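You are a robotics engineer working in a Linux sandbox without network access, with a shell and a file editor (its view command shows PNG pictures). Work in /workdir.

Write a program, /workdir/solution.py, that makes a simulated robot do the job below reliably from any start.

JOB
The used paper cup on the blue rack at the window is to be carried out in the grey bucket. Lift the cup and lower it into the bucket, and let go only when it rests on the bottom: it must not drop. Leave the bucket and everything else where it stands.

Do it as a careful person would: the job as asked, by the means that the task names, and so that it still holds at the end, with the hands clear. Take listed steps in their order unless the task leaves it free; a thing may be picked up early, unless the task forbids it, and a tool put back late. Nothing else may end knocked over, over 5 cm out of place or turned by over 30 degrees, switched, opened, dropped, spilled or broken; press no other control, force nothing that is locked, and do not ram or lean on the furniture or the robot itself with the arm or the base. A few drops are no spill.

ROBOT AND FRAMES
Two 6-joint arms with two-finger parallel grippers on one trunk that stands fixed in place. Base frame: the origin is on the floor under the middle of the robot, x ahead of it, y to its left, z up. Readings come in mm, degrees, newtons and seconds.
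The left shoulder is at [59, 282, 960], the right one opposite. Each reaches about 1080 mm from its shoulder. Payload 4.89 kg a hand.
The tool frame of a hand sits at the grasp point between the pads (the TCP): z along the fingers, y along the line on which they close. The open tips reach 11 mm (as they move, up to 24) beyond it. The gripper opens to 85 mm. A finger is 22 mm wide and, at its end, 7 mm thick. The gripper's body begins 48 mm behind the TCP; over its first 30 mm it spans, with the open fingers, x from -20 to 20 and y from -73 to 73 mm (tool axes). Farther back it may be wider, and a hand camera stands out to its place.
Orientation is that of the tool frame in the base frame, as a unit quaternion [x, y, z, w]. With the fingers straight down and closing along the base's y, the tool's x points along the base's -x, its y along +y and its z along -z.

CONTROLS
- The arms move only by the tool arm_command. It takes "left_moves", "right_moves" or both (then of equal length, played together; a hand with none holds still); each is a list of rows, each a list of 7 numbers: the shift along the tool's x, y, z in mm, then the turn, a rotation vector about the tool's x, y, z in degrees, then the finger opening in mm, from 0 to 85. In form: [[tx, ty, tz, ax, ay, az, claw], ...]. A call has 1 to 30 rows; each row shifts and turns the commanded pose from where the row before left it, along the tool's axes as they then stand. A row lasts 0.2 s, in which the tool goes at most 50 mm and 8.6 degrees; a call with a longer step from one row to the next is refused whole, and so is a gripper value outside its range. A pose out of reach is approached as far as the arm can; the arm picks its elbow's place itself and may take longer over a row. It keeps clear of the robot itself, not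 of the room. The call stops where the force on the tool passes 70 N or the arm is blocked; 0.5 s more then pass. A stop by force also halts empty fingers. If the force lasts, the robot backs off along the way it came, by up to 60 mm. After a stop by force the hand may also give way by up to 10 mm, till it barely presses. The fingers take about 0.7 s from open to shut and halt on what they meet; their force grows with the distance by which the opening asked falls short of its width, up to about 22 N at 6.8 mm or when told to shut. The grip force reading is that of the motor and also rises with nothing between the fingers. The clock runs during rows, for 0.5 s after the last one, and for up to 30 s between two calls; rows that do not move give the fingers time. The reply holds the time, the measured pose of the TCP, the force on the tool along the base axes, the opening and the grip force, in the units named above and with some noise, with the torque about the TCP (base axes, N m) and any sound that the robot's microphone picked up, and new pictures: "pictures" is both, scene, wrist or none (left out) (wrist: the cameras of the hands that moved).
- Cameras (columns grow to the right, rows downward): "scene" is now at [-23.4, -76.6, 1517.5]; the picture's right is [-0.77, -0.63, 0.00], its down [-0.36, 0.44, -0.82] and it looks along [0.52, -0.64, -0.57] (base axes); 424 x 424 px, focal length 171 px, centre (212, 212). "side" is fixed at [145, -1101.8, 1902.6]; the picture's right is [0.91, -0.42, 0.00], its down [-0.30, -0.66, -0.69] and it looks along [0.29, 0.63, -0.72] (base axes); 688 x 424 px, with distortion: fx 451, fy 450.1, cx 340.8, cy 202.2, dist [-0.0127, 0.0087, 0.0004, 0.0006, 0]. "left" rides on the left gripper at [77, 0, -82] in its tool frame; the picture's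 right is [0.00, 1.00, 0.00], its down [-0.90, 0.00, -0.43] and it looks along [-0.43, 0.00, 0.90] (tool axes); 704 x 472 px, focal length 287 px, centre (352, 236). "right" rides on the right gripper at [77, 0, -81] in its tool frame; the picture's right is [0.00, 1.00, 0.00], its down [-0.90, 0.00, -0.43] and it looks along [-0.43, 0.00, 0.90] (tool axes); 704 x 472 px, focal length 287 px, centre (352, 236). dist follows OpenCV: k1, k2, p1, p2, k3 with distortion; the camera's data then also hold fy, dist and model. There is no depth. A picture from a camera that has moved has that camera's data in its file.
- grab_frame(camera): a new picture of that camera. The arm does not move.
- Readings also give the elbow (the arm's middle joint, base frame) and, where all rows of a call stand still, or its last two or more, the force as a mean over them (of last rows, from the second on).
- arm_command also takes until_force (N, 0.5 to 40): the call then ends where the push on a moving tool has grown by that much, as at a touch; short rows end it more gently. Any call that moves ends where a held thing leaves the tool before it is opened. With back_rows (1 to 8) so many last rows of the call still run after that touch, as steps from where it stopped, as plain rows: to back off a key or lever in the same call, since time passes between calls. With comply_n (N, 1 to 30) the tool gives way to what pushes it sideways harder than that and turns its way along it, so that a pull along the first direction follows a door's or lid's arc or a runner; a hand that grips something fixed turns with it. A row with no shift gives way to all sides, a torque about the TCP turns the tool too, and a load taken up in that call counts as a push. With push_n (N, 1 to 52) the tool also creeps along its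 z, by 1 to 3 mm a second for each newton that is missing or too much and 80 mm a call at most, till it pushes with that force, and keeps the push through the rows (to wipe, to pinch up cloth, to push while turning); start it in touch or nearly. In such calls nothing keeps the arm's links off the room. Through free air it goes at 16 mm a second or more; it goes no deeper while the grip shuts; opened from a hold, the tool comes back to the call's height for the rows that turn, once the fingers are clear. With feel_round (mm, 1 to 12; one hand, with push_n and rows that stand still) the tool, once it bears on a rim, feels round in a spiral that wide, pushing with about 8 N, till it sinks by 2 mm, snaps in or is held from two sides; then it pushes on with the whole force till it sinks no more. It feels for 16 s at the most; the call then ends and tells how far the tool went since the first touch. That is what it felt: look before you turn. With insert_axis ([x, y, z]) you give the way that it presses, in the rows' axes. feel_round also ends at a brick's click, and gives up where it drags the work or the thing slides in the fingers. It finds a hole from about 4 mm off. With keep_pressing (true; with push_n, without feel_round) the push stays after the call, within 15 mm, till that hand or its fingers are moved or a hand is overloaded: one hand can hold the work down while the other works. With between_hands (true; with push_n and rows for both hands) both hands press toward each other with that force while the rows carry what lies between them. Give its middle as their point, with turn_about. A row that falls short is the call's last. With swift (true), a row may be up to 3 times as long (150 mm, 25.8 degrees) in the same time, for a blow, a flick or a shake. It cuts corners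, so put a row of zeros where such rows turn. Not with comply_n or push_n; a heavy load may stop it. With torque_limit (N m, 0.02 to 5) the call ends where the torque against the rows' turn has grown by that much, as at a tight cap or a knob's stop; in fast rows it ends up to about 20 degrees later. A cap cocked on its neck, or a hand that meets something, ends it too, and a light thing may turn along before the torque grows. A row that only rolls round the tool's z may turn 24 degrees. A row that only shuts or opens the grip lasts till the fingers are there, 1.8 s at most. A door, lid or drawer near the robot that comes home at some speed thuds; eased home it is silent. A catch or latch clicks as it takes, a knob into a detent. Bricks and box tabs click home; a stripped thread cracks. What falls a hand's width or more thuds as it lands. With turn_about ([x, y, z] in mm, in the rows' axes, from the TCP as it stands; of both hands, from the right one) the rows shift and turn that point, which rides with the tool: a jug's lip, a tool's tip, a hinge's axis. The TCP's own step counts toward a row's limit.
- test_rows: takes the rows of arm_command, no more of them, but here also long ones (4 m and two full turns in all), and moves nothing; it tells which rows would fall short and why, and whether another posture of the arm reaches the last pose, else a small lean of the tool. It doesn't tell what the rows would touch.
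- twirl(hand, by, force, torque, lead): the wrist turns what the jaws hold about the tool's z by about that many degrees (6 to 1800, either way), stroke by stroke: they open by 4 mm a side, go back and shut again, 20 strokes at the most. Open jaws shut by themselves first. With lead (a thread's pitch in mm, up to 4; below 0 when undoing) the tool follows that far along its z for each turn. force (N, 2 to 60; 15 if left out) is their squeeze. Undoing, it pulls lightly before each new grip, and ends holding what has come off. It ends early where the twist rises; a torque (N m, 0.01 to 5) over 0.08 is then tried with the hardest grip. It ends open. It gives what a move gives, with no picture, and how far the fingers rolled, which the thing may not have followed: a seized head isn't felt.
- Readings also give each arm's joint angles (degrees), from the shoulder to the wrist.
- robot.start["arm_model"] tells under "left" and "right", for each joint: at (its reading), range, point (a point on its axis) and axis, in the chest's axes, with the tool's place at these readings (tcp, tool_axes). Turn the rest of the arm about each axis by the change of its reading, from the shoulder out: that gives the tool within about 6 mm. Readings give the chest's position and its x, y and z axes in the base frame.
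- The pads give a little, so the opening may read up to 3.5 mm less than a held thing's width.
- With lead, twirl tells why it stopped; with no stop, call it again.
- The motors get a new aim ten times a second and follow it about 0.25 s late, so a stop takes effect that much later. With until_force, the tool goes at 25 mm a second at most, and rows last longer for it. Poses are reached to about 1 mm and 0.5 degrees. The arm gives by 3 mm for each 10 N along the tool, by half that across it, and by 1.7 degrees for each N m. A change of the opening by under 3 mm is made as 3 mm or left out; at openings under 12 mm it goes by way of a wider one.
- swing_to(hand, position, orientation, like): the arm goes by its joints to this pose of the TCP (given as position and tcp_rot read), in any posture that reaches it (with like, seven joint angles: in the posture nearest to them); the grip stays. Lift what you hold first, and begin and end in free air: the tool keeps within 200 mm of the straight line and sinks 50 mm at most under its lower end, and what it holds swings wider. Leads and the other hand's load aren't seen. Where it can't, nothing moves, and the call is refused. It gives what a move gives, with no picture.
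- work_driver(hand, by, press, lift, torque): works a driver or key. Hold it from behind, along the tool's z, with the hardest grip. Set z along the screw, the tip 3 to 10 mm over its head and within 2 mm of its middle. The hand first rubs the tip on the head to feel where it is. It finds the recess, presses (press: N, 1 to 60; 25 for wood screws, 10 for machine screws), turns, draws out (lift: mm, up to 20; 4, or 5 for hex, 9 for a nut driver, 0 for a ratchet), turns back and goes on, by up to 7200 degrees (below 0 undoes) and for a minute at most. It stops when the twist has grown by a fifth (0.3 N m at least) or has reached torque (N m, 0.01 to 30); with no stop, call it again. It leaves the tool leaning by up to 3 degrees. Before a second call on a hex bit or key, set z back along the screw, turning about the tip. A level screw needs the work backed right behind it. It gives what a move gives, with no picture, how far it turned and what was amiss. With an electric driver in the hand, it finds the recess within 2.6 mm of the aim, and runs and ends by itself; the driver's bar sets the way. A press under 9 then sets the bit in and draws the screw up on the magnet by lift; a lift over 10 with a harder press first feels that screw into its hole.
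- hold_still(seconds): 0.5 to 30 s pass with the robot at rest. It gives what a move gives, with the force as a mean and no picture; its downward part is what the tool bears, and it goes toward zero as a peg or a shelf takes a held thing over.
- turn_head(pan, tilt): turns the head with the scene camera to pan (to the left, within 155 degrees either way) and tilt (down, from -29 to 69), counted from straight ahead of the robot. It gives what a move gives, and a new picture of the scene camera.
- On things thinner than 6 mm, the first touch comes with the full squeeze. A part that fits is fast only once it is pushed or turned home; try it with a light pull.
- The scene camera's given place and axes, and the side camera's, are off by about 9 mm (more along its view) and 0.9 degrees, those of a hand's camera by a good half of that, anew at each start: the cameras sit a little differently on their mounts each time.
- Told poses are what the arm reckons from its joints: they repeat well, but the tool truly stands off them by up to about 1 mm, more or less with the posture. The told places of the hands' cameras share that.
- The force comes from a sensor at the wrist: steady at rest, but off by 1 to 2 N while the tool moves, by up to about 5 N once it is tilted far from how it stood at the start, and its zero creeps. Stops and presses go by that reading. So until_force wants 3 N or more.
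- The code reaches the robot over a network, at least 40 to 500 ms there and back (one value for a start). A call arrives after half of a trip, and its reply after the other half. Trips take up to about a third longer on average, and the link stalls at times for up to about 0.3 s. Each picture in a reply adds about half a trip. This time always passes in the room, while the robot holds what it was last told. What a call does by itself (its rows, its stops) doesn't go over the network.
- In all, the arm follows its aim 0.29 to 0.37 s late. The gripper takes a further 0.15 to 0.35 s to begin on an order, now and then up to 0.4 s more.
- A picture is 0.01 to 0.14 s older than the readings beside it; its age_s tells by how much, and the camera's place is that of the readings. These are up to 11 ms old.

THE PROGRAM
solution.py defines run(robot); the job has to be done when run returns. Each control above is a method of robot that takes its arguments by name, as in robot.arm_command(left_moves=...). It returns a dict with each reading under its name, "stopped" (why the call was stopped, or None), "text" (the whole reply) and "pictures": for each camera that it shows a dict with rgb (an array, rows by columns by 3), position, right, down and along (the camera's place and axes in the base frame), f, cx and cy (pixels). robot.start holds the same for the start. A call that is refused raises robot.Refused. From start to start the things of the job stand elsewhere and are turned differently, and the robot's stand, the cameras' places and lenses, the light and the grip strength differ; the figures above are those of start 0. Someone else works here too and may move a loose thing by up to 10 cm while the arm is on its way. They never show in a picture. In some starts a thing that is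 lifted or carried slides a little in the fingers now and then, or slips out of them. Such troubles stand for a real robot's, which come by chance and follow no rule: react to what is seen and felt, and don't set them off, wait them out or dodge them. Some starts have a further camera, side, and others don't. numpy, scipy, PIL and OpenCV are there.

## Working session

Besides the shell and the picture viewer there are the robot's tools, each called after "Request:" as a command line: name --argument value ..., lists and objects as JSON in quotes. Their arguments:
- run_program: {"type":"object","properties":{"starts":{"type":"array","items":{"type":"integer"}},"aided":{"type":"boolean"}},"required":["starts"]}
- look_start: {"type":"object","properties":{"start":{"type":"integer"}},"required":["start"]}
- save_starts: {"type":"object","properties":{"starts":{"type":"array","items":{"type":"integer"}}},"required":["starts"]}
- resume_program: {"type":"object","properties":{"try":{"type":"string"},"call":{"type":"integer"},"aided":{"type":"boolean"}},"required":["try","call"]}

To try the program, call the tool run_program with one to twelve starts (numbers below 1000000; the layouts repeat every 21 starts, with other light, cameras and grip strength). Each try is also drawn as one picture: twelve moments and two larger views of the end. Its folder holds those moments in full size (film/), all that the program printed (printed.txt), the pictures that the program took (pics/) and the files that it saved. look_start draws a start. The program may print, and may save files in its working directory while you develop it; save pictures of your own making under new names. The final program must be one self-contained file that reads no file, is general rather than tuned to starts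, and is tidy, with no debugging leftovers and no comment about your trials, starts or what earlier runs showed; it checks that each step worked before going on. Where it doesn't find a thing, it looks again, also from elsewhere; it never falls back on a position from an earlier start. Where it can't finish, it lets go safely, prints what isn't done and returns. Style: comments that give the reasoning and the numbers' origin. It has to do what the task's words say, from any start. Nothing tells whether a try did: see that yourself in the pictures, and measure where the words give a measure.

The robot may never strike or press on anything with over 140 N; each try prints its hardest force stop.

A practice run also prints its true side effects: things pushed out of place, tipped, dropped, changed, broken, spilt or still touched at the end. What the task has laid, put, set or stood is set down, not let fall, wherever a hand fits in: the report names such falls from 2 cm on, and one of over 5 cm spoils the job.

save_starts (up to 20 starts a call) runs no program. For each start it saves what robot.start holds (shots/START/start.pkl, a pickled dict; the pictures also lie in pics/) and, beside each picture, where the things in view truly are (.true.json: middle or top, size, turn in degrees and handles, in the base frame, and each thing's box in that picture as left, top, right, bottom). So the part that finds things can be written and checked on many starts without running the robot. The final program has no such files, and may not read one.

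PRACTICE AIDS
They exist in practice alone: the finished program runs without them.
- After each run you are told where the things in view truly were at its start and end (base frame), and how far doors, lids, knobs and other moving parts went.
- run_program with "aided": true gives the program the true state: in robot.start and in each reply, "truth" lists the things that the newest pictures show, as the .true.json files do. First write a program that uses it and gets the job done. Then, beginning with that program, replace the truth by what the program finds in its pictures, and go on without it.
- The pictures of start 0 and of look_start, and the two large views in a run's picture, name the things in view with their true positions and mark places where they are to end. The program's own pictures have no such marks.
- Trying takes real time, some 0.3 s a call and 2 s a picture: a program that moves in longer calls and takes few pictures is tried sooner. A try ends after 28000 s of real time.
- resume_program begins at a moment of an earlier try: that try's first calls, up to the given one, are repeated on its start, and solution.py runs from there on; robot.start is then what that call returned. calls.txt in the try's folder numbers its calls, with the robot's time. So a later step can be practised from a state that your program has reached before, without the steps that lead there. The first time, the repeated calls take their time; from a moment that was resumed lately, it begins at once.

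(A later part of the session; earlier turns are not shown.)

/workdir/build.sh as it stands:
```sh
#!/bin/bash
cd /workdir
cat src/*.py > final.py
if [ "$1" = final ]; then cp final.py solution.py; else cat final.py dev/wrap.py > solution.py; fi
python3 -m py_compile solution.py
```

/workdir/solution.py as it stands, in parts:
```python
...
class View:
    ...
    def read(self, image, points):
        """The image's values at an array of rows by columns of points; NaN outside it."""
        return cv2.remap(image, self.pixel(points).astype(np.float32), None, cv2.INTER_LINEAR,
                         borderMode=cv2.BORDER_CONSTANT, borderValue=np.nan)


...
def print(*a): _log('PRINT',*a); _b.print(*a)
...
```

```bash
cd /workdir && ./build.sh final && python3 - <<'E'
import ast,re,collections
s=open('solution.py').read();t=ast.parse(s)
c=collections.Counter(re.findall(r'[A-Za-z_]\w*',s))
d={n.name for n in ast.walk(t) if isinstance(n,(ast.FunctionDef,ast.ClassDef))}|{n.id for n in ast.walk(t) if isinstance(n,ast.Name) and isinstance(n.ctx,ast.Store)}
print('used once:',[n for n in d if c[n]==1]);print(len(s.split('\n')),'lines; longest',max(map(len,s.split('\n'))))
print(re.findall(r'(?i).*\b(?:truth|open\(|pickle|trial|debug|layout|earlier run)\b.*',s));print('triple blanks',s.count('\n\n\n\n'))
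E
sed -n '/-- free space/,/-- acting/p' solution.py
```

```text
used once: ['run']
1300 lines; longest 105
[]
triple blanks 0
# ---------------------------------------------------------------- free space

BASELINE = 60.0  # between the pictures of a row: a pixel is then about 10 mm of depth at the cup


def parallax(view, other, rays):
    """Parallax of a view's pixels against a view beside it, scaled to the baseline; negative if unknown.

    The arm misses its aims by a millimetre or two, so each pair is aligned by its own readings.
    """
    side = int(np.sign(dot(other.eye - view.eye, view.axes[0])))
    x = side * unit(other.eye - view.eye)
    z = unit(view.axes[2] - x * dot(x, view.axes[2]))
    warps = [view.lens @ np.array([x, np.cross(z, x), z]) @ v.axes.T @ np.linalg.inv(v.lens)
             for v in (view, other)]
    size = view.warm.shape[::-1]
    pair = [cv2.warpPerspective(v.rgb, warp, size, borderMode=cv2.BORDER_REPLICATE)[:, ::side]
            for v, warp in zip((view, other), warps)]
    # 96 pixels of parallax reach as near as 180 mm. The penalties are OpenCV's advice for 5 x 5.
    reach = 96
    matcher = cv2.StereoSGBM_create(0, reach, 5, P1=600, P2=4800, disp12MaxDiff=1, uniquenessRatio=8,
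                                    speckleWindowSize=200, speckleRange=1,
                                    mode=cv2.STEREO_SGBM_MODE_HH)
    found = matcher.compute(*(np.pad(image, ((0, 0), (reach, 0), (0, 0))) for image in pair))
    found = cv2.warpPerspective(found[:, reach:][:, ::side] / 16, warps[0], size, borderValue=-1,
                                flags=cv2.INTER_NEAREST | cv2.WARP_INVERSE_MAP)
    return found * dot(rays, z) * BASELINE / length(other.eye - view.eye)


def stereo_points(views):
    """Points in space from three views in a row, where both outer views agree with the middle one."""
    left, mid, right = views
    rows, columns = np.indices(mid.warm.shape)
    rays = vector(columns, rows, 1) @ np.linalg.inv(mid.lens).T @ mid.axes
    one, other = parallax(mid, left, rays), parallax(mid, right, rays)
    hand = cv2.dilate(np.isnan(mid.warm).astype(np.uint8), np.ones((15, 15)))
    # Under 8 pixels a point is over 2 m away.
    good = (np.minimum(one, other) > 8) & (np.abs(one - other) < 1.5) & (hand == 0)
    return mid.eye + rays[good] * (2 * mid.f * BASELINE / (one + other)[good])[:, None]


def rack_height(points):
    """The rack's top is the level with the most points within the arm's working heights; or None."""
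    counts, levels = np.histogram(points[:, 2], np.arange(SHOULDER[2] - 300, SHOULDER[2] + 300, 4))
    peak = levels[np.argmax(np.convolve(counts, np.ones(3), "same"))] + 2
    return np.median(points[np.abs(points[:, 2] - peak) < 10, 2]) if counts.max() > 1000 else None


def solid(points, cell):
    """The points that share their cell with others; lone ones are errors of the stereo."""
    cells = np.round(points / cell)
    _, index, counts = np.unique(cells, axis=0, return_inverse=True, return_counts=True)
    return points[counts[index.ravel()] >= 5]


def front_edge(top):
    """The straight line along which most of the top's nearest points lie:
    its normal away from the shoulder, and its distance from it."""
    cells = np.unique(np.round(top / 5), axis=0) * 5 - SHOULDER[:2]
    normals = level(np.arange(-90, 90, 0.5))
    depths = cells @ normals[:, :2].T
    edges = np.percentile(depths, 0.5, axis=0)
    best = np.argmax((np.abs(depths - edges) < 8).sum(0) * (edges > 0))
    return normals[best], edges[best]


class Space:
    """What the arm has to keep clear of: rack, bucket, the other things, and the unseen beyond."""

    MARGIN = 25.0  # wanted round everything: twice the worst error of the pictures

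    def __init__(self, points, rack, bucket, cup):
        self.rack, self.bucket = rack, bucket
        # The robot's own shoulder and trunk come into the pictures too.
        offset = (points - SHOULDER)[:, :2]
        off_trunk = (offset[:, 0] > 150) | (offset[:, 1] < 0)
        points = points[off_trunk & (length(offset) > HOUSING_REACH + 30)]
        above = points[:, 2] - rack
        # The top's front lip reaches 30 mm down, and marks its edge best.
        self.top = solid(points[(above > -30) & (above < 10)], 15)[:, :2]
        self.edge_normal, self.edge_distance = front_edge(self.top)
        # Bucket and cup are known better by their models than by their points.
        off_bucket = length((points - place(bucket))[:, :2]) > BUCKET.r_rim + 40
        other = off_bucket & (above > 25) & (above < 500)
        if cup is not None:
            in_cup = carry(np.linalg.inv(cup), points) - Z * CUP.height / 2
            other &= ((length(in_cup[:, :2]) > CUP.r_rim + 10)
                      | (np.abs(in_cup[:, 2]) > CUP.height / 2 + 15))
        things = solid(points[other], 10)
        # Things stand on the rack, so what lies under a seen point is taken as filled.
        cells = np.unique(np.round((things - Z * rack) / 5) * 5, axis=0)
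        columns = np.vstack([cells[cells[:, 2] >= drop] - Z * drop for drop in range(0, 500, 10)])
        self.things = cKDTree(np.unique(columns, axis=0) + Z * rack)
        # Window glass doesn't show. So the arm keeps over what is known to be in the room:
        # the rack's top, the bucket, and the robot's own place.
        ring = level(np.arange(0, 360, 15))[:, :2]
        known = [self.top, place(bucket)[:2] + ring * (BUCKET.r_rim + 25), SHOULDER[:2] + ring * 400]
        self.walls = ConvexHull(np.vstack(known)).equations

    def distance(self, points):
        """From points to the nearest obstacle but the rack's top."""
        r = length((points - place(self.bucket))[..., :2])
        h = points[..., 2] - self.rack
        on_wall = np.clip(h, 0, BUCKET.height)
        r_wall = np.interp(on_wall, (0, BUCKET.height), (BOTTOM_RADIUS + 2, BUCKET.r_top - 1))
        wall = np.hypot(r - r_wall, h - on_wall) - 2
        # Lip, spout and hanging handle, wherever they point: a ring 30 thick round the rim.
        handle = np.hypot(r - BUCKET.r_rim - 9, h - BUCKET.height + 17) - 17
        beyond = (points[..., :2] @ self.walls[:, :2].T + self.walls[:, 2]).max(-1)
        things = self.things.query(points, distance_upper_bound=100)[0]
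        return np.min([wall, handle, -beyond, things], 0)

    def is_bare(self, points):
        """Whether the rack's top was seen half a cup's length round points.
        Plain paint leaves holes in the stereo, so gaps up to its radius are bridged."""
        around = points[..., None, :2] + CUP.height / 2 * level(np.arange(0, 360, 45))[:, :2]
        on_rack = dot(points - SHOULDER, self.edge_normal) > self.edge_distance + CUP.height / 2
        return on_rack & (cKDTree(self.top).query(around)[0].max(-1) < CUP.r_rim)

    def cost(self, tool, opening, cup_in_hand=None):
        """How tight poses of the tool are: 0 with the margin all round, infinite where they can't be."""
        posture = Posture(tool)
        hand = hand_balls(opening)
        arm_centres, arm_radii = posture.balls()
        centres = np.concatenate([carry(tool, hand[:, :3]), arm_centres], -2)
        # The rack's height is known best of all, so it needs 10 mm less of a margin.
        over_rack = centres[..., 2] - self.rack + 10
        room = np.minimum(self.distance(centres), over_rack) - np.r_[hand[:, 3], arm_radii]
        # The shoulder is level with the rack's top; its housing nears the edge as the arm swings right.
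        housing = HOUSING_REACH * dot(posture.left, self.edge_normal) + HOUSING_RADIUS
        at_edge, ease = self.edge_distance - housing, posture.ease()
        # The balls are a little larger than the hand, so a few mm of overlap is no touch.
        possible = (room.min(-1) > -5) & (ease > 0) & (at_edge > 10)
        if cup_in_hand is not None:
            cup = cup_balls()
            cup_room = self.distance(carry(tool @ cup_in_hand, cup[:, :3])) - cup[:, 3]
            room = np.concatenate([room, cup_room], -1)
        # The wrist's sensor can't feel a touch at the shoulder, so that gets 15 mm more of a margin.
        room = np.concatenate([room, at_edge[..., None] - 15], -1)
        cost = (np.maximum(self.MARGIN - room, 0) ** 2).sum(-1) + np.maximum(12 - ease, 0) ** 2
        return np.where(possible, cost, np.inf)


# ---------------------------------------------------------------- planning

# A grasp: the tool's pose in the cup's frame, the openings for coming or going and for
# holding, and a cost that puts the safer grasps first.
Grasp = namedtuple("Grasp", "pose opening hold cost")
# A grasp put to use: the tool's pose in the room, and its ways down from free air and back up.
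Pick = namedtuple("Pick", "grasp tool way_in way_out cost")


def rim_pinch(side):
    """One finger inside and one outside the wall, along its 7 degree slope, 8 mm below the rim.
    A single wall bears the full squeeze. side puts the camera to the left or the right."""
    pose = frame(vector(37, 0, CUP.height - 8), -axis(turn(Y, 7)), side * Y)
    return Grasp(pose, opening=44.0, hold=0.0, cost=0.0)


def foot_grip(slant):
    """Across the cup 24 mm from its foot, slanting to its axis. The pads meet it where it is
    63 mm wide. It gives like a spring of about 0.5 N/mm, so 7 mm less holds it with 3 to 4 N."""
    pose = shift(24 * Z) @ turn(Y, -slant)
    return Grasp(pose, opening=82.0, hold=56.0, cost=2000.0 + 20 * slant)


# With these the cup can stand in the bucket while the wrist is still above the rim.
END_GRASPS = [rim_pinch(1), rim_pinch(-1), foot_grip(0), foot_grip(27), foot_grip(33), foot_grip(39)]
# These take a lying cup from above, only to move it to where an end can be reached.
SIDE_GRASPS = [foot_grip(LYING)._replace(pose=foot_grip(LYING).pose @ turn(Z, 180))]
APPROACH = 70.0  # the last stretch to a grasp runs along the fingers
STAGES = (APPROACH, APPROACH / 2, 0)  # at these distances from the grasp the hand stops and looks


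def raised(tool, cup_in_hand, space, offsets):
    """Ways from poses up to where hand and cup clear the bucket's rim by 35 mm,
    with a sideways offset taken within the first 70 mm."""
    balls = with_cup(hand_balls(WIDE_OPEN), cup_in_hand)
    bottom = (carry(tool, balls[:, :3])[..., 2] - balls[:, 3]).min(-1)
    rise = np.maximum(space.rack + BUCKET.height + 35 - bottom, 1)[..., None] * np.linspace(0, 1, 9)
    moves = rise[..., None] * Z + np.minimum(rise / 70, 1)[..., None] * offsets[..., None, :]
    return leaned(shift(moves) @ tool[..., None, :, :], pivot(cup_in_hand))


def pivot(cup_in_hand):
    """The point that keeps its place when the hand leans: the held cup's middle, else the TCP."""
    return np.zeros(3) if cup_in_hand is None else middle(cup_in_hand)


def way_up(space, tool, opening, cup_in_hand=None):
    """The roomiest way up, straight or slanting, and its cost."""
    offsets = np.vstack([np.zeros(3), 45 * level(np.arange(0, 360, 45))])
    ways = raised(tool, cup_in_hand, space, offsets)
    costs = space.cost(ways, opening, cup_in_hand).mean(-1) + length(offsets)
    return ways[np.argmin(costs)], costs.min()


def grasp_poses(space, cup, grasp):
    """The tool's poses for a grasp all round the cup's axis, and their costs."""
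    tools = cup[..., None, :, :] @ turn(Z, np.arange(0, 360, 15)) @ grasp.pose
    costs = np.mean([space.cost(tools @ shift(-back * Z), grasp.opening) for back in STAGES], 0)
    # Other things being equal, the wrist should turn little.
    return tools, costs + grasp.cost + np.abs(Posture(tools).roll)


def plan_pick(space, cup, grasps):
    """The roomiest of the grasps, with its ways in and out, or None."""
    picks = []
    for grasp in grasps:
        tools, costs = grasp_poses(space, cup, grasp)
        for i in np.argsort(costs)[:4]:
            if np.isfinite(costs[i]):
                way_in, cost_in = way_up(space, tools[i] @ shift(-APPROACH * Z), grasp.opening)
                way_out, cost_out = way_up(space, tools[i], grasp.hold, np.linalg.inv(grasp.pose))
                cost = costs[i] + cost_in + cost_out
                if np.isfinite(cost):
                    picks.append(Pick(grasp, tools[i], way_in[::-1], way_out, cost))
    return min(picks, key=lambda pick: pick.cost, default=None)


def plan_descent(space, cup_in_hand, opening):
    """The roomiest way straight down to where the cup stands on the bucket's bottom, or None."""
    # The end of the cup that is far from the hand goes down. A little tilt that brings the
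    # hand nearer to the vertical is allowed: up to 14 degrees the cup settles, at 21 it tips.
    far_end = axis(cup_in_hand) * np.sign(axis(cup_in_hand)[2])
    tilt, yaw, x, y = combinations((0, 6, 12), np.arange(0, 360, 20), *[np.arange(-45, 46, 15)] * 2)
    sideways = unit(np.cross(far_end, Z) + 1e-6 * Y)
    down = turn(sideways, np.minimum(tilt, angle(far_end, Z)))[:, :3, :3] @ far_end
    centre = middle(cup_in_hand)
    upended = np.linalg.inv(frame(*np.broadcast_arrays(centre, -down, sideways)))
    floor = space.rack + BUCKET_FLOOR
    spots = place(space.bucket) + vector(x, y, BUCKET_FLOOR + CUP.height / 2)
    tools = leaned(shift(spots) @ turn(Z, yaw) @ upended, centre)
    tools = shift(vector(0, 0, floor - lowest(tools @ cup_in_hand))) @ tools
    tilt = 90 - np.abs(angle(axis(tools @ cup_in_hand), Z) - 90)
    costs = np.where(tilt <= 14, space.cost(tools, opening, cup_in_hand) + 5 * tilt ** 2, np.inf)
    # Other things being equal, the cup goes to the middle and the wrist turns little.
    costs += 3 * np.hypot(x, y) + 0.5 * np.abs(Posture(tools).roll)
    best = np.argsort(costs)[:200]
    ways = raised(tools[best], cup_in_hand, space, np.zeros(3))
    costs = costs[best] + space.cost(ways, opening, cup_in_hand).mean(-1)
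    return ways[np.argmin(costs), ::-1] if np.isfinite(costs.min()) else None


def plan_shift(space, cup, pick):
    """The way down to a bare spot where a lying cup's foot can be reached, or None."""
    x, y, yaw = combinations(*[np.arange(-280, 281, 40)] * 2, np.arange(0, 360, 20))
    moves = shift(middle(cup) + vector(x, y, 0)) @ turn(Z, yaw) @ shift(-middle(cup))
    balls = cup_balls()
    room = (space.distance(carry(moves @ cup, balls[:, :3])) - balls[:, 3]).min(-1)
    moves = moves[space.is_bare(middle(moves @ cup)) & (room > space.MARGIN)]
    if len(moves) == 0:
        return None
    cup_in_hand, later = np.linalg.inv(pick.grasp.pose), foot_grip(27)
    from_above = moves @ cup @ turn(Z, 180) @ later.pose
    costs = (space.cost(moves @ pick.tool, pick.grasp.opening, cup_in_hand)
             + sum(space.cost(from_above @ shift(-back * Z), later.opening) for back in (0, APPROACH))
             + length(middle(moves @ cup) - middle(cup)))
    way, cost = way_up(space, moves[np.argmin(costs)] @ pick.tool, pick.grasp.opening, cup_in_hand)
    return way[::-1] if np.isfinite(cost + costs.min()) else None


def plan_travel(space, start, goal, opening, cup_in_hand):
    """From one pose in free air to another, and whether that way is clear.

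    Where the straight way is tight, it goes higher up, or first draws the hand in.
    """
    ends = np.array([start, goal])
    inward = unit(SHOULDER - place(ends)) * (1, 1, 0)
    ways = [[goal]] + [[*leaned(shift(lift * Z + draw * inward) @ ends, pivot(cup_in_hand)), goal]
                       for draw in (0, 80) for lift in (50, 100, 150)]
    costs = [space.cost(route([start] + way, 25)[1:], opening, cup_in_hand) for way in ways]
    blocked = np.array([np.isinf(cost).sum() for cost in costs])
    tightest = np.array([np.minimum(cost, 1e5).max() for cost in costs])
    # The fewest blocked poses come first, then the most room, then the shortest detour.
    best = np.argmin(1e6 * blocked + tightest + 50 * np.arange(len(ways)))
    return ways[best], blocked[best] == 0


def plan_peek(space, start, opening, cup_in_hand):
    """A pose over the bucket from which the camera sees its bottom, past the fingers and the cup."""
    yaw, pitch, sway = combinations(range(0, 360, 30), range(-30, 31, 15), range(-30, 31, 10))
    above = shift(place(space.bucket) + (BUCKET.height + CUP.height + 50) * Z)
    tools = leaned(above @ turn(Z, yaw) @ turn(Y, 180 + pitch) @ turn(X, sway), pivot(cup_in_hand))
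    turned = angle(axis(tools), -Z) + 0.3 * np.abs(Posture(tools).roll - Posture(start).roll)
    edge = BOTTOM_RADIUS * level(np.arange(0, 360, 15))
    rays = carry(np.linalg.inv(tools) @ space.bucket, edge) - CAMERA
    right, down, along = np.moveaxis(rays @ CAMERA_AXES.T, -1, 0)
    seen = (np.abs(right) < 1.1 * along) & (np.abs(down) < 0.72 * along)  # nine tenths of the picture
    for *centre, radius in with_cup(hand_balls(opening)[:-2], cup_in_hand):
        toward = centre - CAMERA
        seen &= angle(unit(rays), unit(toward)) > np.degrees(np.arcsin(radius / length(toward)))
    # Two thirds of the bottom's edge are plenty.
    costs = space.cost(tools, opening, cup_in_hand) + 1000 * np.maximum(0.67 - seen.mean(1), 0) + turned
    if not np.isfinite(costs.min()):
        raise Setback("the bucket is out of reach")
    return tools[np.argmin(costs)]


def plan_views(space, target, toward, slant, distance):
    """Three poses in a row from which the camera sees the target, slanting about toward a heading.

    For a far target the arm needs a greater slant: it brings the camera nearer to the shoulder.
    """
    aside, more = combinations(np.arange(-90, 91, 10), np.arange(0, 25, 4))
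    # The camera looks 25 degrees ahead of the fingers. The target is to be 14 degrees
    # above the picture's middle, well clear of them.
    sight = turn(Z, toward + aside) @ turn(Y, 180 - slant - more)
    tools = shift(target - distance * axis(sight)) @ sight @ turn(Y, 25 - 14) @ shift(-CAMERA)
    # Any lean has to be the same for the whole row: it is that of its farthest pose.
    slots = np.arange(3)
    rows = leaned(tools[:, None] @ shift(np.outer(slots - 1, BASELINE * Y)), CAMERA)
    leans = angle(axis(rows), axis(tools)[:, None])
    farthest = np.argmax(leans, 1)[:, None]
    rows = (rows[np.arange(len(rows))[:, None], farthest]
            @ shift((slots - farthest)[..., None] * BASELINE * Y))
    # The picture ends 39 degrees above its middle: a lean of 12 still leaves the target well in it.
    possible = (Posture(rows).ease().min(1) > 5) & (leans.max(1) <= 12.1)
    costs = np.where(possible, np.abs(aside) + 2 * more + leans.max(1), np.inf)
    if space is not None:
        sight_line = target - np.linspace(0.25, 1, 12)[:, None] * distance * axis(sight)[:, None]
        # What comes nearer to the line of sight than a cup's radius hides a part of it.
        hidden = np.maximum(45 - space.distance(sight_line).min(1), 0)
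        costs += space.cost(rows, WIDE_OPEN).max(1) + 3 * hidden
    if not np.isfinite(costs.min()):
        raise Setback("no viewpoint is within reach")
    return rows[np.argmin(costs)]

# ---------------------------------------------------------------- acting
```

```bash
cd /workdir && sed -n '/-- acting/,$p' solution.py
```

```text
# ---------------------------------------------------------------- acting

def measured(readings, side):
    """The pose of a hand's tool in a reply of the robot."""
    pose = shift(np.array(readings[side + "_position"], float))
    pose[:3, :3] = Rotation.from_quat(readings[side + "_tcp_rot"]).as_matrix()
    return pose


class Hand:
    """The right hand with its camera."""

    def __init__(self, robot):
        self.robot, self.readings = robot, robot.start
        self.opening = WIDE_OPEN
        self.cup = None  # the cup's pose in the tool frame while it is held
        self.slipped = False  # whether the last hold ended by a slip
        self.mount_error, self.mount_match = np.zeros(3), FINGERS_SEEN

    @property
    def pose(self):
        return measured(self.readings, "right")

    def command(self, moves, **options):
        """Runs rows at the present opening; tells whether they ended at an expected touch."""
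        rows = np.c_[moves, np.full(len(moves), self.opening)].tolist()
        for first in range(0, len(rows), 30):
            try:
                self.readings = self.robot.arm_command(right_moves=rows[first:first + 30], **options)
            except self.robot.Refused as refusal:
                raise Setback(f"a move was refused: {refusal}")
            stopped = self.readings["stopped"]
            if not stopped:
                continue
            if "force on the tool changed" in stopped:
                return True
            if "left the tool" not in stopped:
                raise Setback(stopped)
            # A light cup can lose touch with a pad for a moment, so the fingers' readings decide.
            if self.cup is not None:
                self.check_hold()
                raise Setback("the cup has shifted in the fingers")
            break
        return False

    def move(self, poses, careful=False):
        """Goes through the poses. A careful move is slow and ends at a touch of 5 N,
        well above the 2 N that the sensor is off in motion."""
        options = {"until_force": 5} if careful else {}
        if self.command(steps(route([self.pose, *poses], 30)), **options):
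            raise Setback("the hand touched something on its way")
        # Poses are reached to about 1 mm and 0.5 degrees; six times that is a real miss.
        miss = steps(np.array([self.pose, poses[-1]]))[0]
        if length(miss[:3]) > 6 or length(miss[3:]) > 3:
            raise Setback("the arm fell short of its aim")

    def grip(self, opening):
        """Sets the opening and waits till the fingers, which start late, are at rest."""
        self.opening = opening
        self.command(np.zeros((3, 6)))
        for _ in range(4):
            before = self.readings["right_gripper_width"]
            self.readings = self.robot.hold_still(seconds=0.5)
            if abs(self.readings["right_gripper_width"] - before) < 0.6:
                break

    def check_hold(self):
        """Empty jaws shut to 0, or stay at their opening with next to no force.
        On the cup's curved wall they stay 5 to 7 mm apart."""
        if self.readings["right_gripper_width"] < 2 or self.readings["right_gripper_force"] < 0.7:
            self.cup, self.slipped = None, True
            raise Setback("the cup is not in the hand")

    def shoot(self):
        """A shot: a new picture, and the tool's pose with it."""
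        return self.robot.grab_frame(camera="right")["pictures"]["right"], self.pose

    def view(self, shot, hide_cup=False):
        """The view of a shot, without the fingers and, if asked, without the held cup."""
        balls = hand_balls(self.readings["right_gripper_width"])
        return View(*shot, self.mount_error, with_cup(balls, self.cup if hide_cup else None))

    def calibrate(self, shots):
        """Corrects the camera's place by shots with the fingers wide open, if they show them better."""
        error, match = find_mount_error([View(*shot, np.zeros(3), np.zeros((0, 4))) for shot in shots])
        if match > self.mount_match:
            self.mount_error, self.mount_match = error, match


class Job:
    """The steps of the job, and what is known of the room so far."""

    ATTEMPTS = 8
    # One picture tells the held cup's distance only by its size, to within 16 mm.
    # With 6 mm for the rack's height, that is how far off the expected touch may come.
    HOLD_DOUBT, DEPTH_DOUBT = 16.0, 22.0
    # The head faces the work at the start. Each lookout: the target's and the camera's
    # heading, counted from the head's, and the camera's slant from the vertical.
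    LOOKOUTS = ((0, 0, 41), (0, 40, 33), (0, -25, 33), (35, 35, 41), (-35, -35, 41))

    def __init__(self, robot):
        self.robot, self.hand = robot, Hand(robot)
        self.space = self.pick = None
        self.way_out = []  # poses that lead from a tight place up into free air
        self.chances = 0  # how often the present hold may still go to the bucket

    def park_left_arm(self):
        """Up clear of the things on the rack, then beside its shoulder, out of the right arm's way."""
        start, aside = measured(self.hand.readings, "left"), vector(250, 600, 1420)
        if length(place(start) - aside) < 30:
            return
        corners = [place(start), np.maximum(place(start), (-np.inf, -np.inf, aside[2])), aside]
        points = np.vstack([np.linspace(a, b, int(length(b - a) / 40) + 2)[:-1]
                            for a, b in zip(corners, corners[1:])] + [aside])
        moves = steps(shift(points - place(start)) @ start)
        rows = np.c_[moves, np.full(len(moves), WIDE_OPEN)].tolist()
        self.hand.readings = self.robot.arm_command(left_moves=rows)
        if length(place(measured(self.hand.readings, "left")) - aside) >= 30:
            raise Setback("the left arm did not get out of the way")

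    def travel(self, goal):
        """Through free air. Until the room is mapped, the hand only moves high above the rack."""
        hand = self.hand
        if self.space is None:
            hand.move([goal])
        else:
            way, clear = plan_travel(self.space, hand.pose, goal, hand.opening, hand.cup)
            hand.move(way, careful=not clear)

    def go_down(self, way):
        """From the top of a way, carefully down to its last pose but one."""
        self.way_out = list(way[::-1])
        self.hand.move(way[:-1], careful=True)

    def clear_off(self):
        """Back into free air, the way that was planned."""
        higher = [pose for pose in self.way_out if place(pose)[2] > place(self.hand.pose)[2] + 3]
        if higher:
            self.hand.move(higher)
        self.way_out = []

    def shoot_row(self, target, toward, slant, distance):
        """Three shots of a target, side by side."""
        poses = plan_views(self.space, target, toward, slant, distance)
        self.travel(poses[0])
        shots = [self.hand.shoot()]
        for pose in poses[1:]:
            self.hand.move([pose])
            shots.append(self.hand.shoot())
        return shots

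    def overviews(self):
        """Targets and rows of shots from one lookout after another, 520 mm above a working height."""
        ahead = self.robot.start["head pan, tilt"][0]
        for aside, toward, slant in self.LOOKOUTS:
            target = 650 * level(ahead + aside) + (SHOULDER[2] + 40) * Z
            yield target, self.shoot_row(target, ahead + toward, slant, 520 / np.cos(np.radians(slant)))

    def look_from_afar(self):
        """Finds rack, bucket and cup roughly. Returns the cup, the points and a view of the bucket."""
        hand = self.hand
        bucket, cup, points = None, None, np.zeros((0, 3))
        for target, shots in self.overviews():
            hand.calibrate(shots)
            views = [hand.view(shot) for shot in shots]
            points = np.vstack([points, stereo_points(views)])
            rack = rack_height(points)
            if rack is not None and bucket is None:
                bucket, bucket_view = find_bucket(views, rack, target, 600), views[1]
            if rack is not None and cup is None:
                cup = find_cup(views, rack, target, 600)
            if bucket is not None:
                self.space = Space(points, rack, bucket, cup)
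                if cup is not None:
                    return cup, points, bucket_view
        raise Setback("the bucket is not in sight" if bucket is None else "the cup is not in sight")

    def survey(self):
        """Finds the cup, maps what is round it from close by, and returns its pose."""
        self.hand.opening = WIDE_OPEN
        rough, far_points, bucket_view = self.look_from_afar()
        spot, rack = middle(rough), self.space.rack
        # The first heading is that of the arm's own plane, where it reaches farthest.
        for aside in (-25, 15, -65):
            shots = self.shoot_row(spot, heading(spot - SHOULDER) + aside, 24, 430)
            views = [self.hand.view(shot) for shot in shots]
            points = stereo_points(views)
            # From this close a carton's top may fill more of the picture than the rack's.
            near_rack = (length(points - spot) < 300) & (np.abs(points[:, 2] - rack) < 30)
            rack = rack_height(points[near_rack]) or rack
            # It may have been moved by 100 mm in the meantime.
            cup = find_cup(views, rack, spot, 150)
            if cup is not None:
                break
        else:
            raise Setback("the cup is not where it seemed to be")
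        bucket = refit_bucket([bucket_view, *views], rack, self.space.bucket)
        # Near the cup only the closer, finer points count.
        points = np.vstack([points, far_points[length((far_points - middle(cup))[:, :2]) > 220]])
        self.space = Space(points, rack, bucket, cup)
        return cup

    def take(self, planned, pick):
        """Closes in on the cup in three stages, with a look at each, grips it and lifts it."""
        hand, cup = self.hand, planned
        hand.opening = pick.grasp.opening
        self.travel(pick.way_in[0])
        self.go_down(pick.way_in)
        for back in STAGES:
            for _ in range(4):
                correction = cup @ np.linalg.inv(planned)
                self.way_out = list(correction @ pick.way_in[::-1])
                hand.move([correction @ pick.tool @ shift(-back * Z)], careful=True)
                before, cup = cup, track_cup(hand.view(hand.shoot()), cup)
                # A shift that uses up most of the margin needs a new plan, a smaller one is followed.
                if cup is None or length(middle(cup) - middle(planned)) > 20:
                    raise Setback("the cup has been moved")
                if length(middle(cup) - middle(before)) < 3:
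                    break
            else:
                raise Setback("the cup does not keep still")
        # The close look gives the rack's height better than the stereo did.
        self.space.rack = self.space.bucket[2, 3] = lowest(cup)
        self.pick = pick._replace(way_out=correction @ pick.way_out)
        hand.grip(pick.grasp.hold)
        hand.check_hold()
        hand.cup, hand.slipped = np.linalg.inv(pick.grasp.pose), False
        # The hold is checked again after a short lift, where the cup can still be put back.
        self.way_out = list(self.pick.way_out)
        hand.move(self.way_out[1:3], careful=True)
        hand.check_hold()
        if find_held_cup(hand.view(hand.shoot()), hand.cup) is None:
            self.set_down(self.pick.way_out[2::-1])
            self.way_out = list(self.pick.way_out)
            raise Setback("the cup sits askew in the hand")
        self.clear_off()

    def set_down(self, way):
        """Takes the held cup down a way until it bears on what is under it, lets go and clears off."""
        hand, rest = self.hand, way[-1]
        self.go_down(way)
        hand.check_hold()
        # A touch that comes again at the same height is no noise of the force sensor.
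        for _ in range(4):
            before = place(hand.pose)
            # At 10 mm a second the arm's lag presses only a few newtons past the touch.
            path = between(hand.pose, shift(-self.DEPTH_DOUBT * Z) @ rest, 2)
            if not hand.command(steps(path), until_force=3):
                raise Setback("the cup met no bottom")
            if length(place(hand.pose) - before) < 3:
                break
        else:
            raise Setback("the cup does not come to rest")
        if place(hand.pose)[2] > place(rest)[2] + self.DEPTH_DOUBT:
            raise Setback("the hand was stopped above the bottom")
        # The hand eases off after a touch; a millimetre on, the cup bears on the bottom again.
        hand.command(steps(np.array([hand.pose, shift(-Z) @ hand.pose])))
        hand.cup = None
        hand.grip(self.pick.grasp.opening)
        self.clear_off()

    def put_back(self):
        """Sets the held cup down where it was taken."""
        self.travel(self.pick.way_out[-1])
        self.set_down(self.pick.way_out[::-1])

    def shift_cup(self, cup):
        """Lays a cup whose ends can't be reached down again where its foot is free."""
        pick = plan_pick(self.space, cup, SIDE_GRASPS)
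        way = None if pick is None else plan_shift(self.space, cup, pick)
        if way is None:
            raise Setback("there is no room for the hand at the cup")
        self.take(cup, pick)
        self.travel(way[0])
        self.set_down(way)

    def fetch_cup(self):
        """Finds the cup and lifts it by one of its ends."""
        for _ in range(3):
            cup = self.survey()
            pick = plan_pick(self.space, cup, END_GRASPS)
            self.chances = 0 if pick is None else 2
            if pick is not None:
                return self.take(cup, pick)
            self.shift_cup(cup)
        raise Setback("neither end of the cup can be reached")

    def refind_bucket(self):
        """Looks for the bucket from afar, past the held cup."""
        for target, shots in self.overviews():
            bucket = find_bucket([self.hand.view(shot, hide_cup=True) for shot in shots],
                                 self.space.rack, target, 600)
            if bucket is not None:
                return bucket
        raise Setback("the bucket is not in sight")

    def look_into_bucket(self):
        """A shot from above the bucket."""
        hand = self.hand
        self.travel(plan_peek(self.space, hand.pose, hand.opening, hand.cup))
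        return hand.shoot()

    def lower_into_bucket(self):
        """Carries the cup over the bucket, checks where both are, and sets the cup down in it."""
        hand, space = self.hand, self.space
        for _ in range(4):
            shot = self.look_into_bucket()
            hand.check_hold()
            cup = find_held_cup(hand.view(shot), hand.cup)
            # Smaller changes than these are within the error of the match.
            if cup is not None and (length(middle(cup) - middle(hand.cup)) > self.HOLD_DOUBT
                                    or angle(axis(cup), axis(hand.cup)) > 8):
                hand.cup = cup
            before, seen = space.bucket, find_bottom(hand.view(shot, hide_cup=True), space.bucket)
            space.bucket = self.refind_bucket() if seen is None else seen
            # A bucket that isn't where it was is looked at again from right above.
            if seen is not None and length(place(seen) - place(before)) < 25:
                break
        else:
            raise Setback("the bucket does not keep its place")
        way = plan_descent(space, hand.cup, self.pick.grasp.opening)
        if way is None:
            raise Setback("the hand does not fit into the bucket")
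        self.travel(way[0])
        self.set_down(way)

    def cup_is_in_bucket(self):
        return find_cup_inside(self.hand.view(self.look_into_bucket()), self.space.bucket) is not None

    def attempt(self):
        """Goes on from wherever things stand, until the cup shows in the bucket."""
        hand = self.hand
        self.park_left_arm()
        # A cup that has left the hand may be on the rack, or in the bucket already.
        was_in_hand = hand.cup is None and self.pick is not None
        if was_in_hand:
            hand.grip(max(hand.opening, self.pick.grasp.opening))
        self.clear_off()
        if was_in_hand and self.cup_is_in_bucket():
            return
        # A hold that has failed twice, or is only good for the rack, makes way for a fresh one.
        if hand.cup is not None and self.chances == 0:
            self.put_back()
        if hand.cup is None:
            self.fetch_cup()
        self.chances -= 1
        self.lower_into_bucket()
        if not self.cup_is_in_bucket():
            raise Setback("the cup does not show in the bucket")

    def do(self):
        """Tries until the job is done, or else frees the hand and gives up."""
        for _ in range(self.ATTEMPTS):
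            try:
                return self.attempt()
            except Setback as setback:
                print(f"Setback: {setback}.")
        self.clear_off()
        if self.hand.cup is not None:
            self.put_back()
        raise Setback("too many setbacks")


def run(robot):
    job = Job(robot)
    try:
        job.do()
    except (Setback, robot.Refused) as reason:
        print(f"Not done: the cup is not in the bucket ({reason}).")
    else:
        print("Not done as asked: the cup is in the bucket, but it slipped from the fingers."
              if job.hand.slipped else "The cup rests on the bottom of the bucket.")
```

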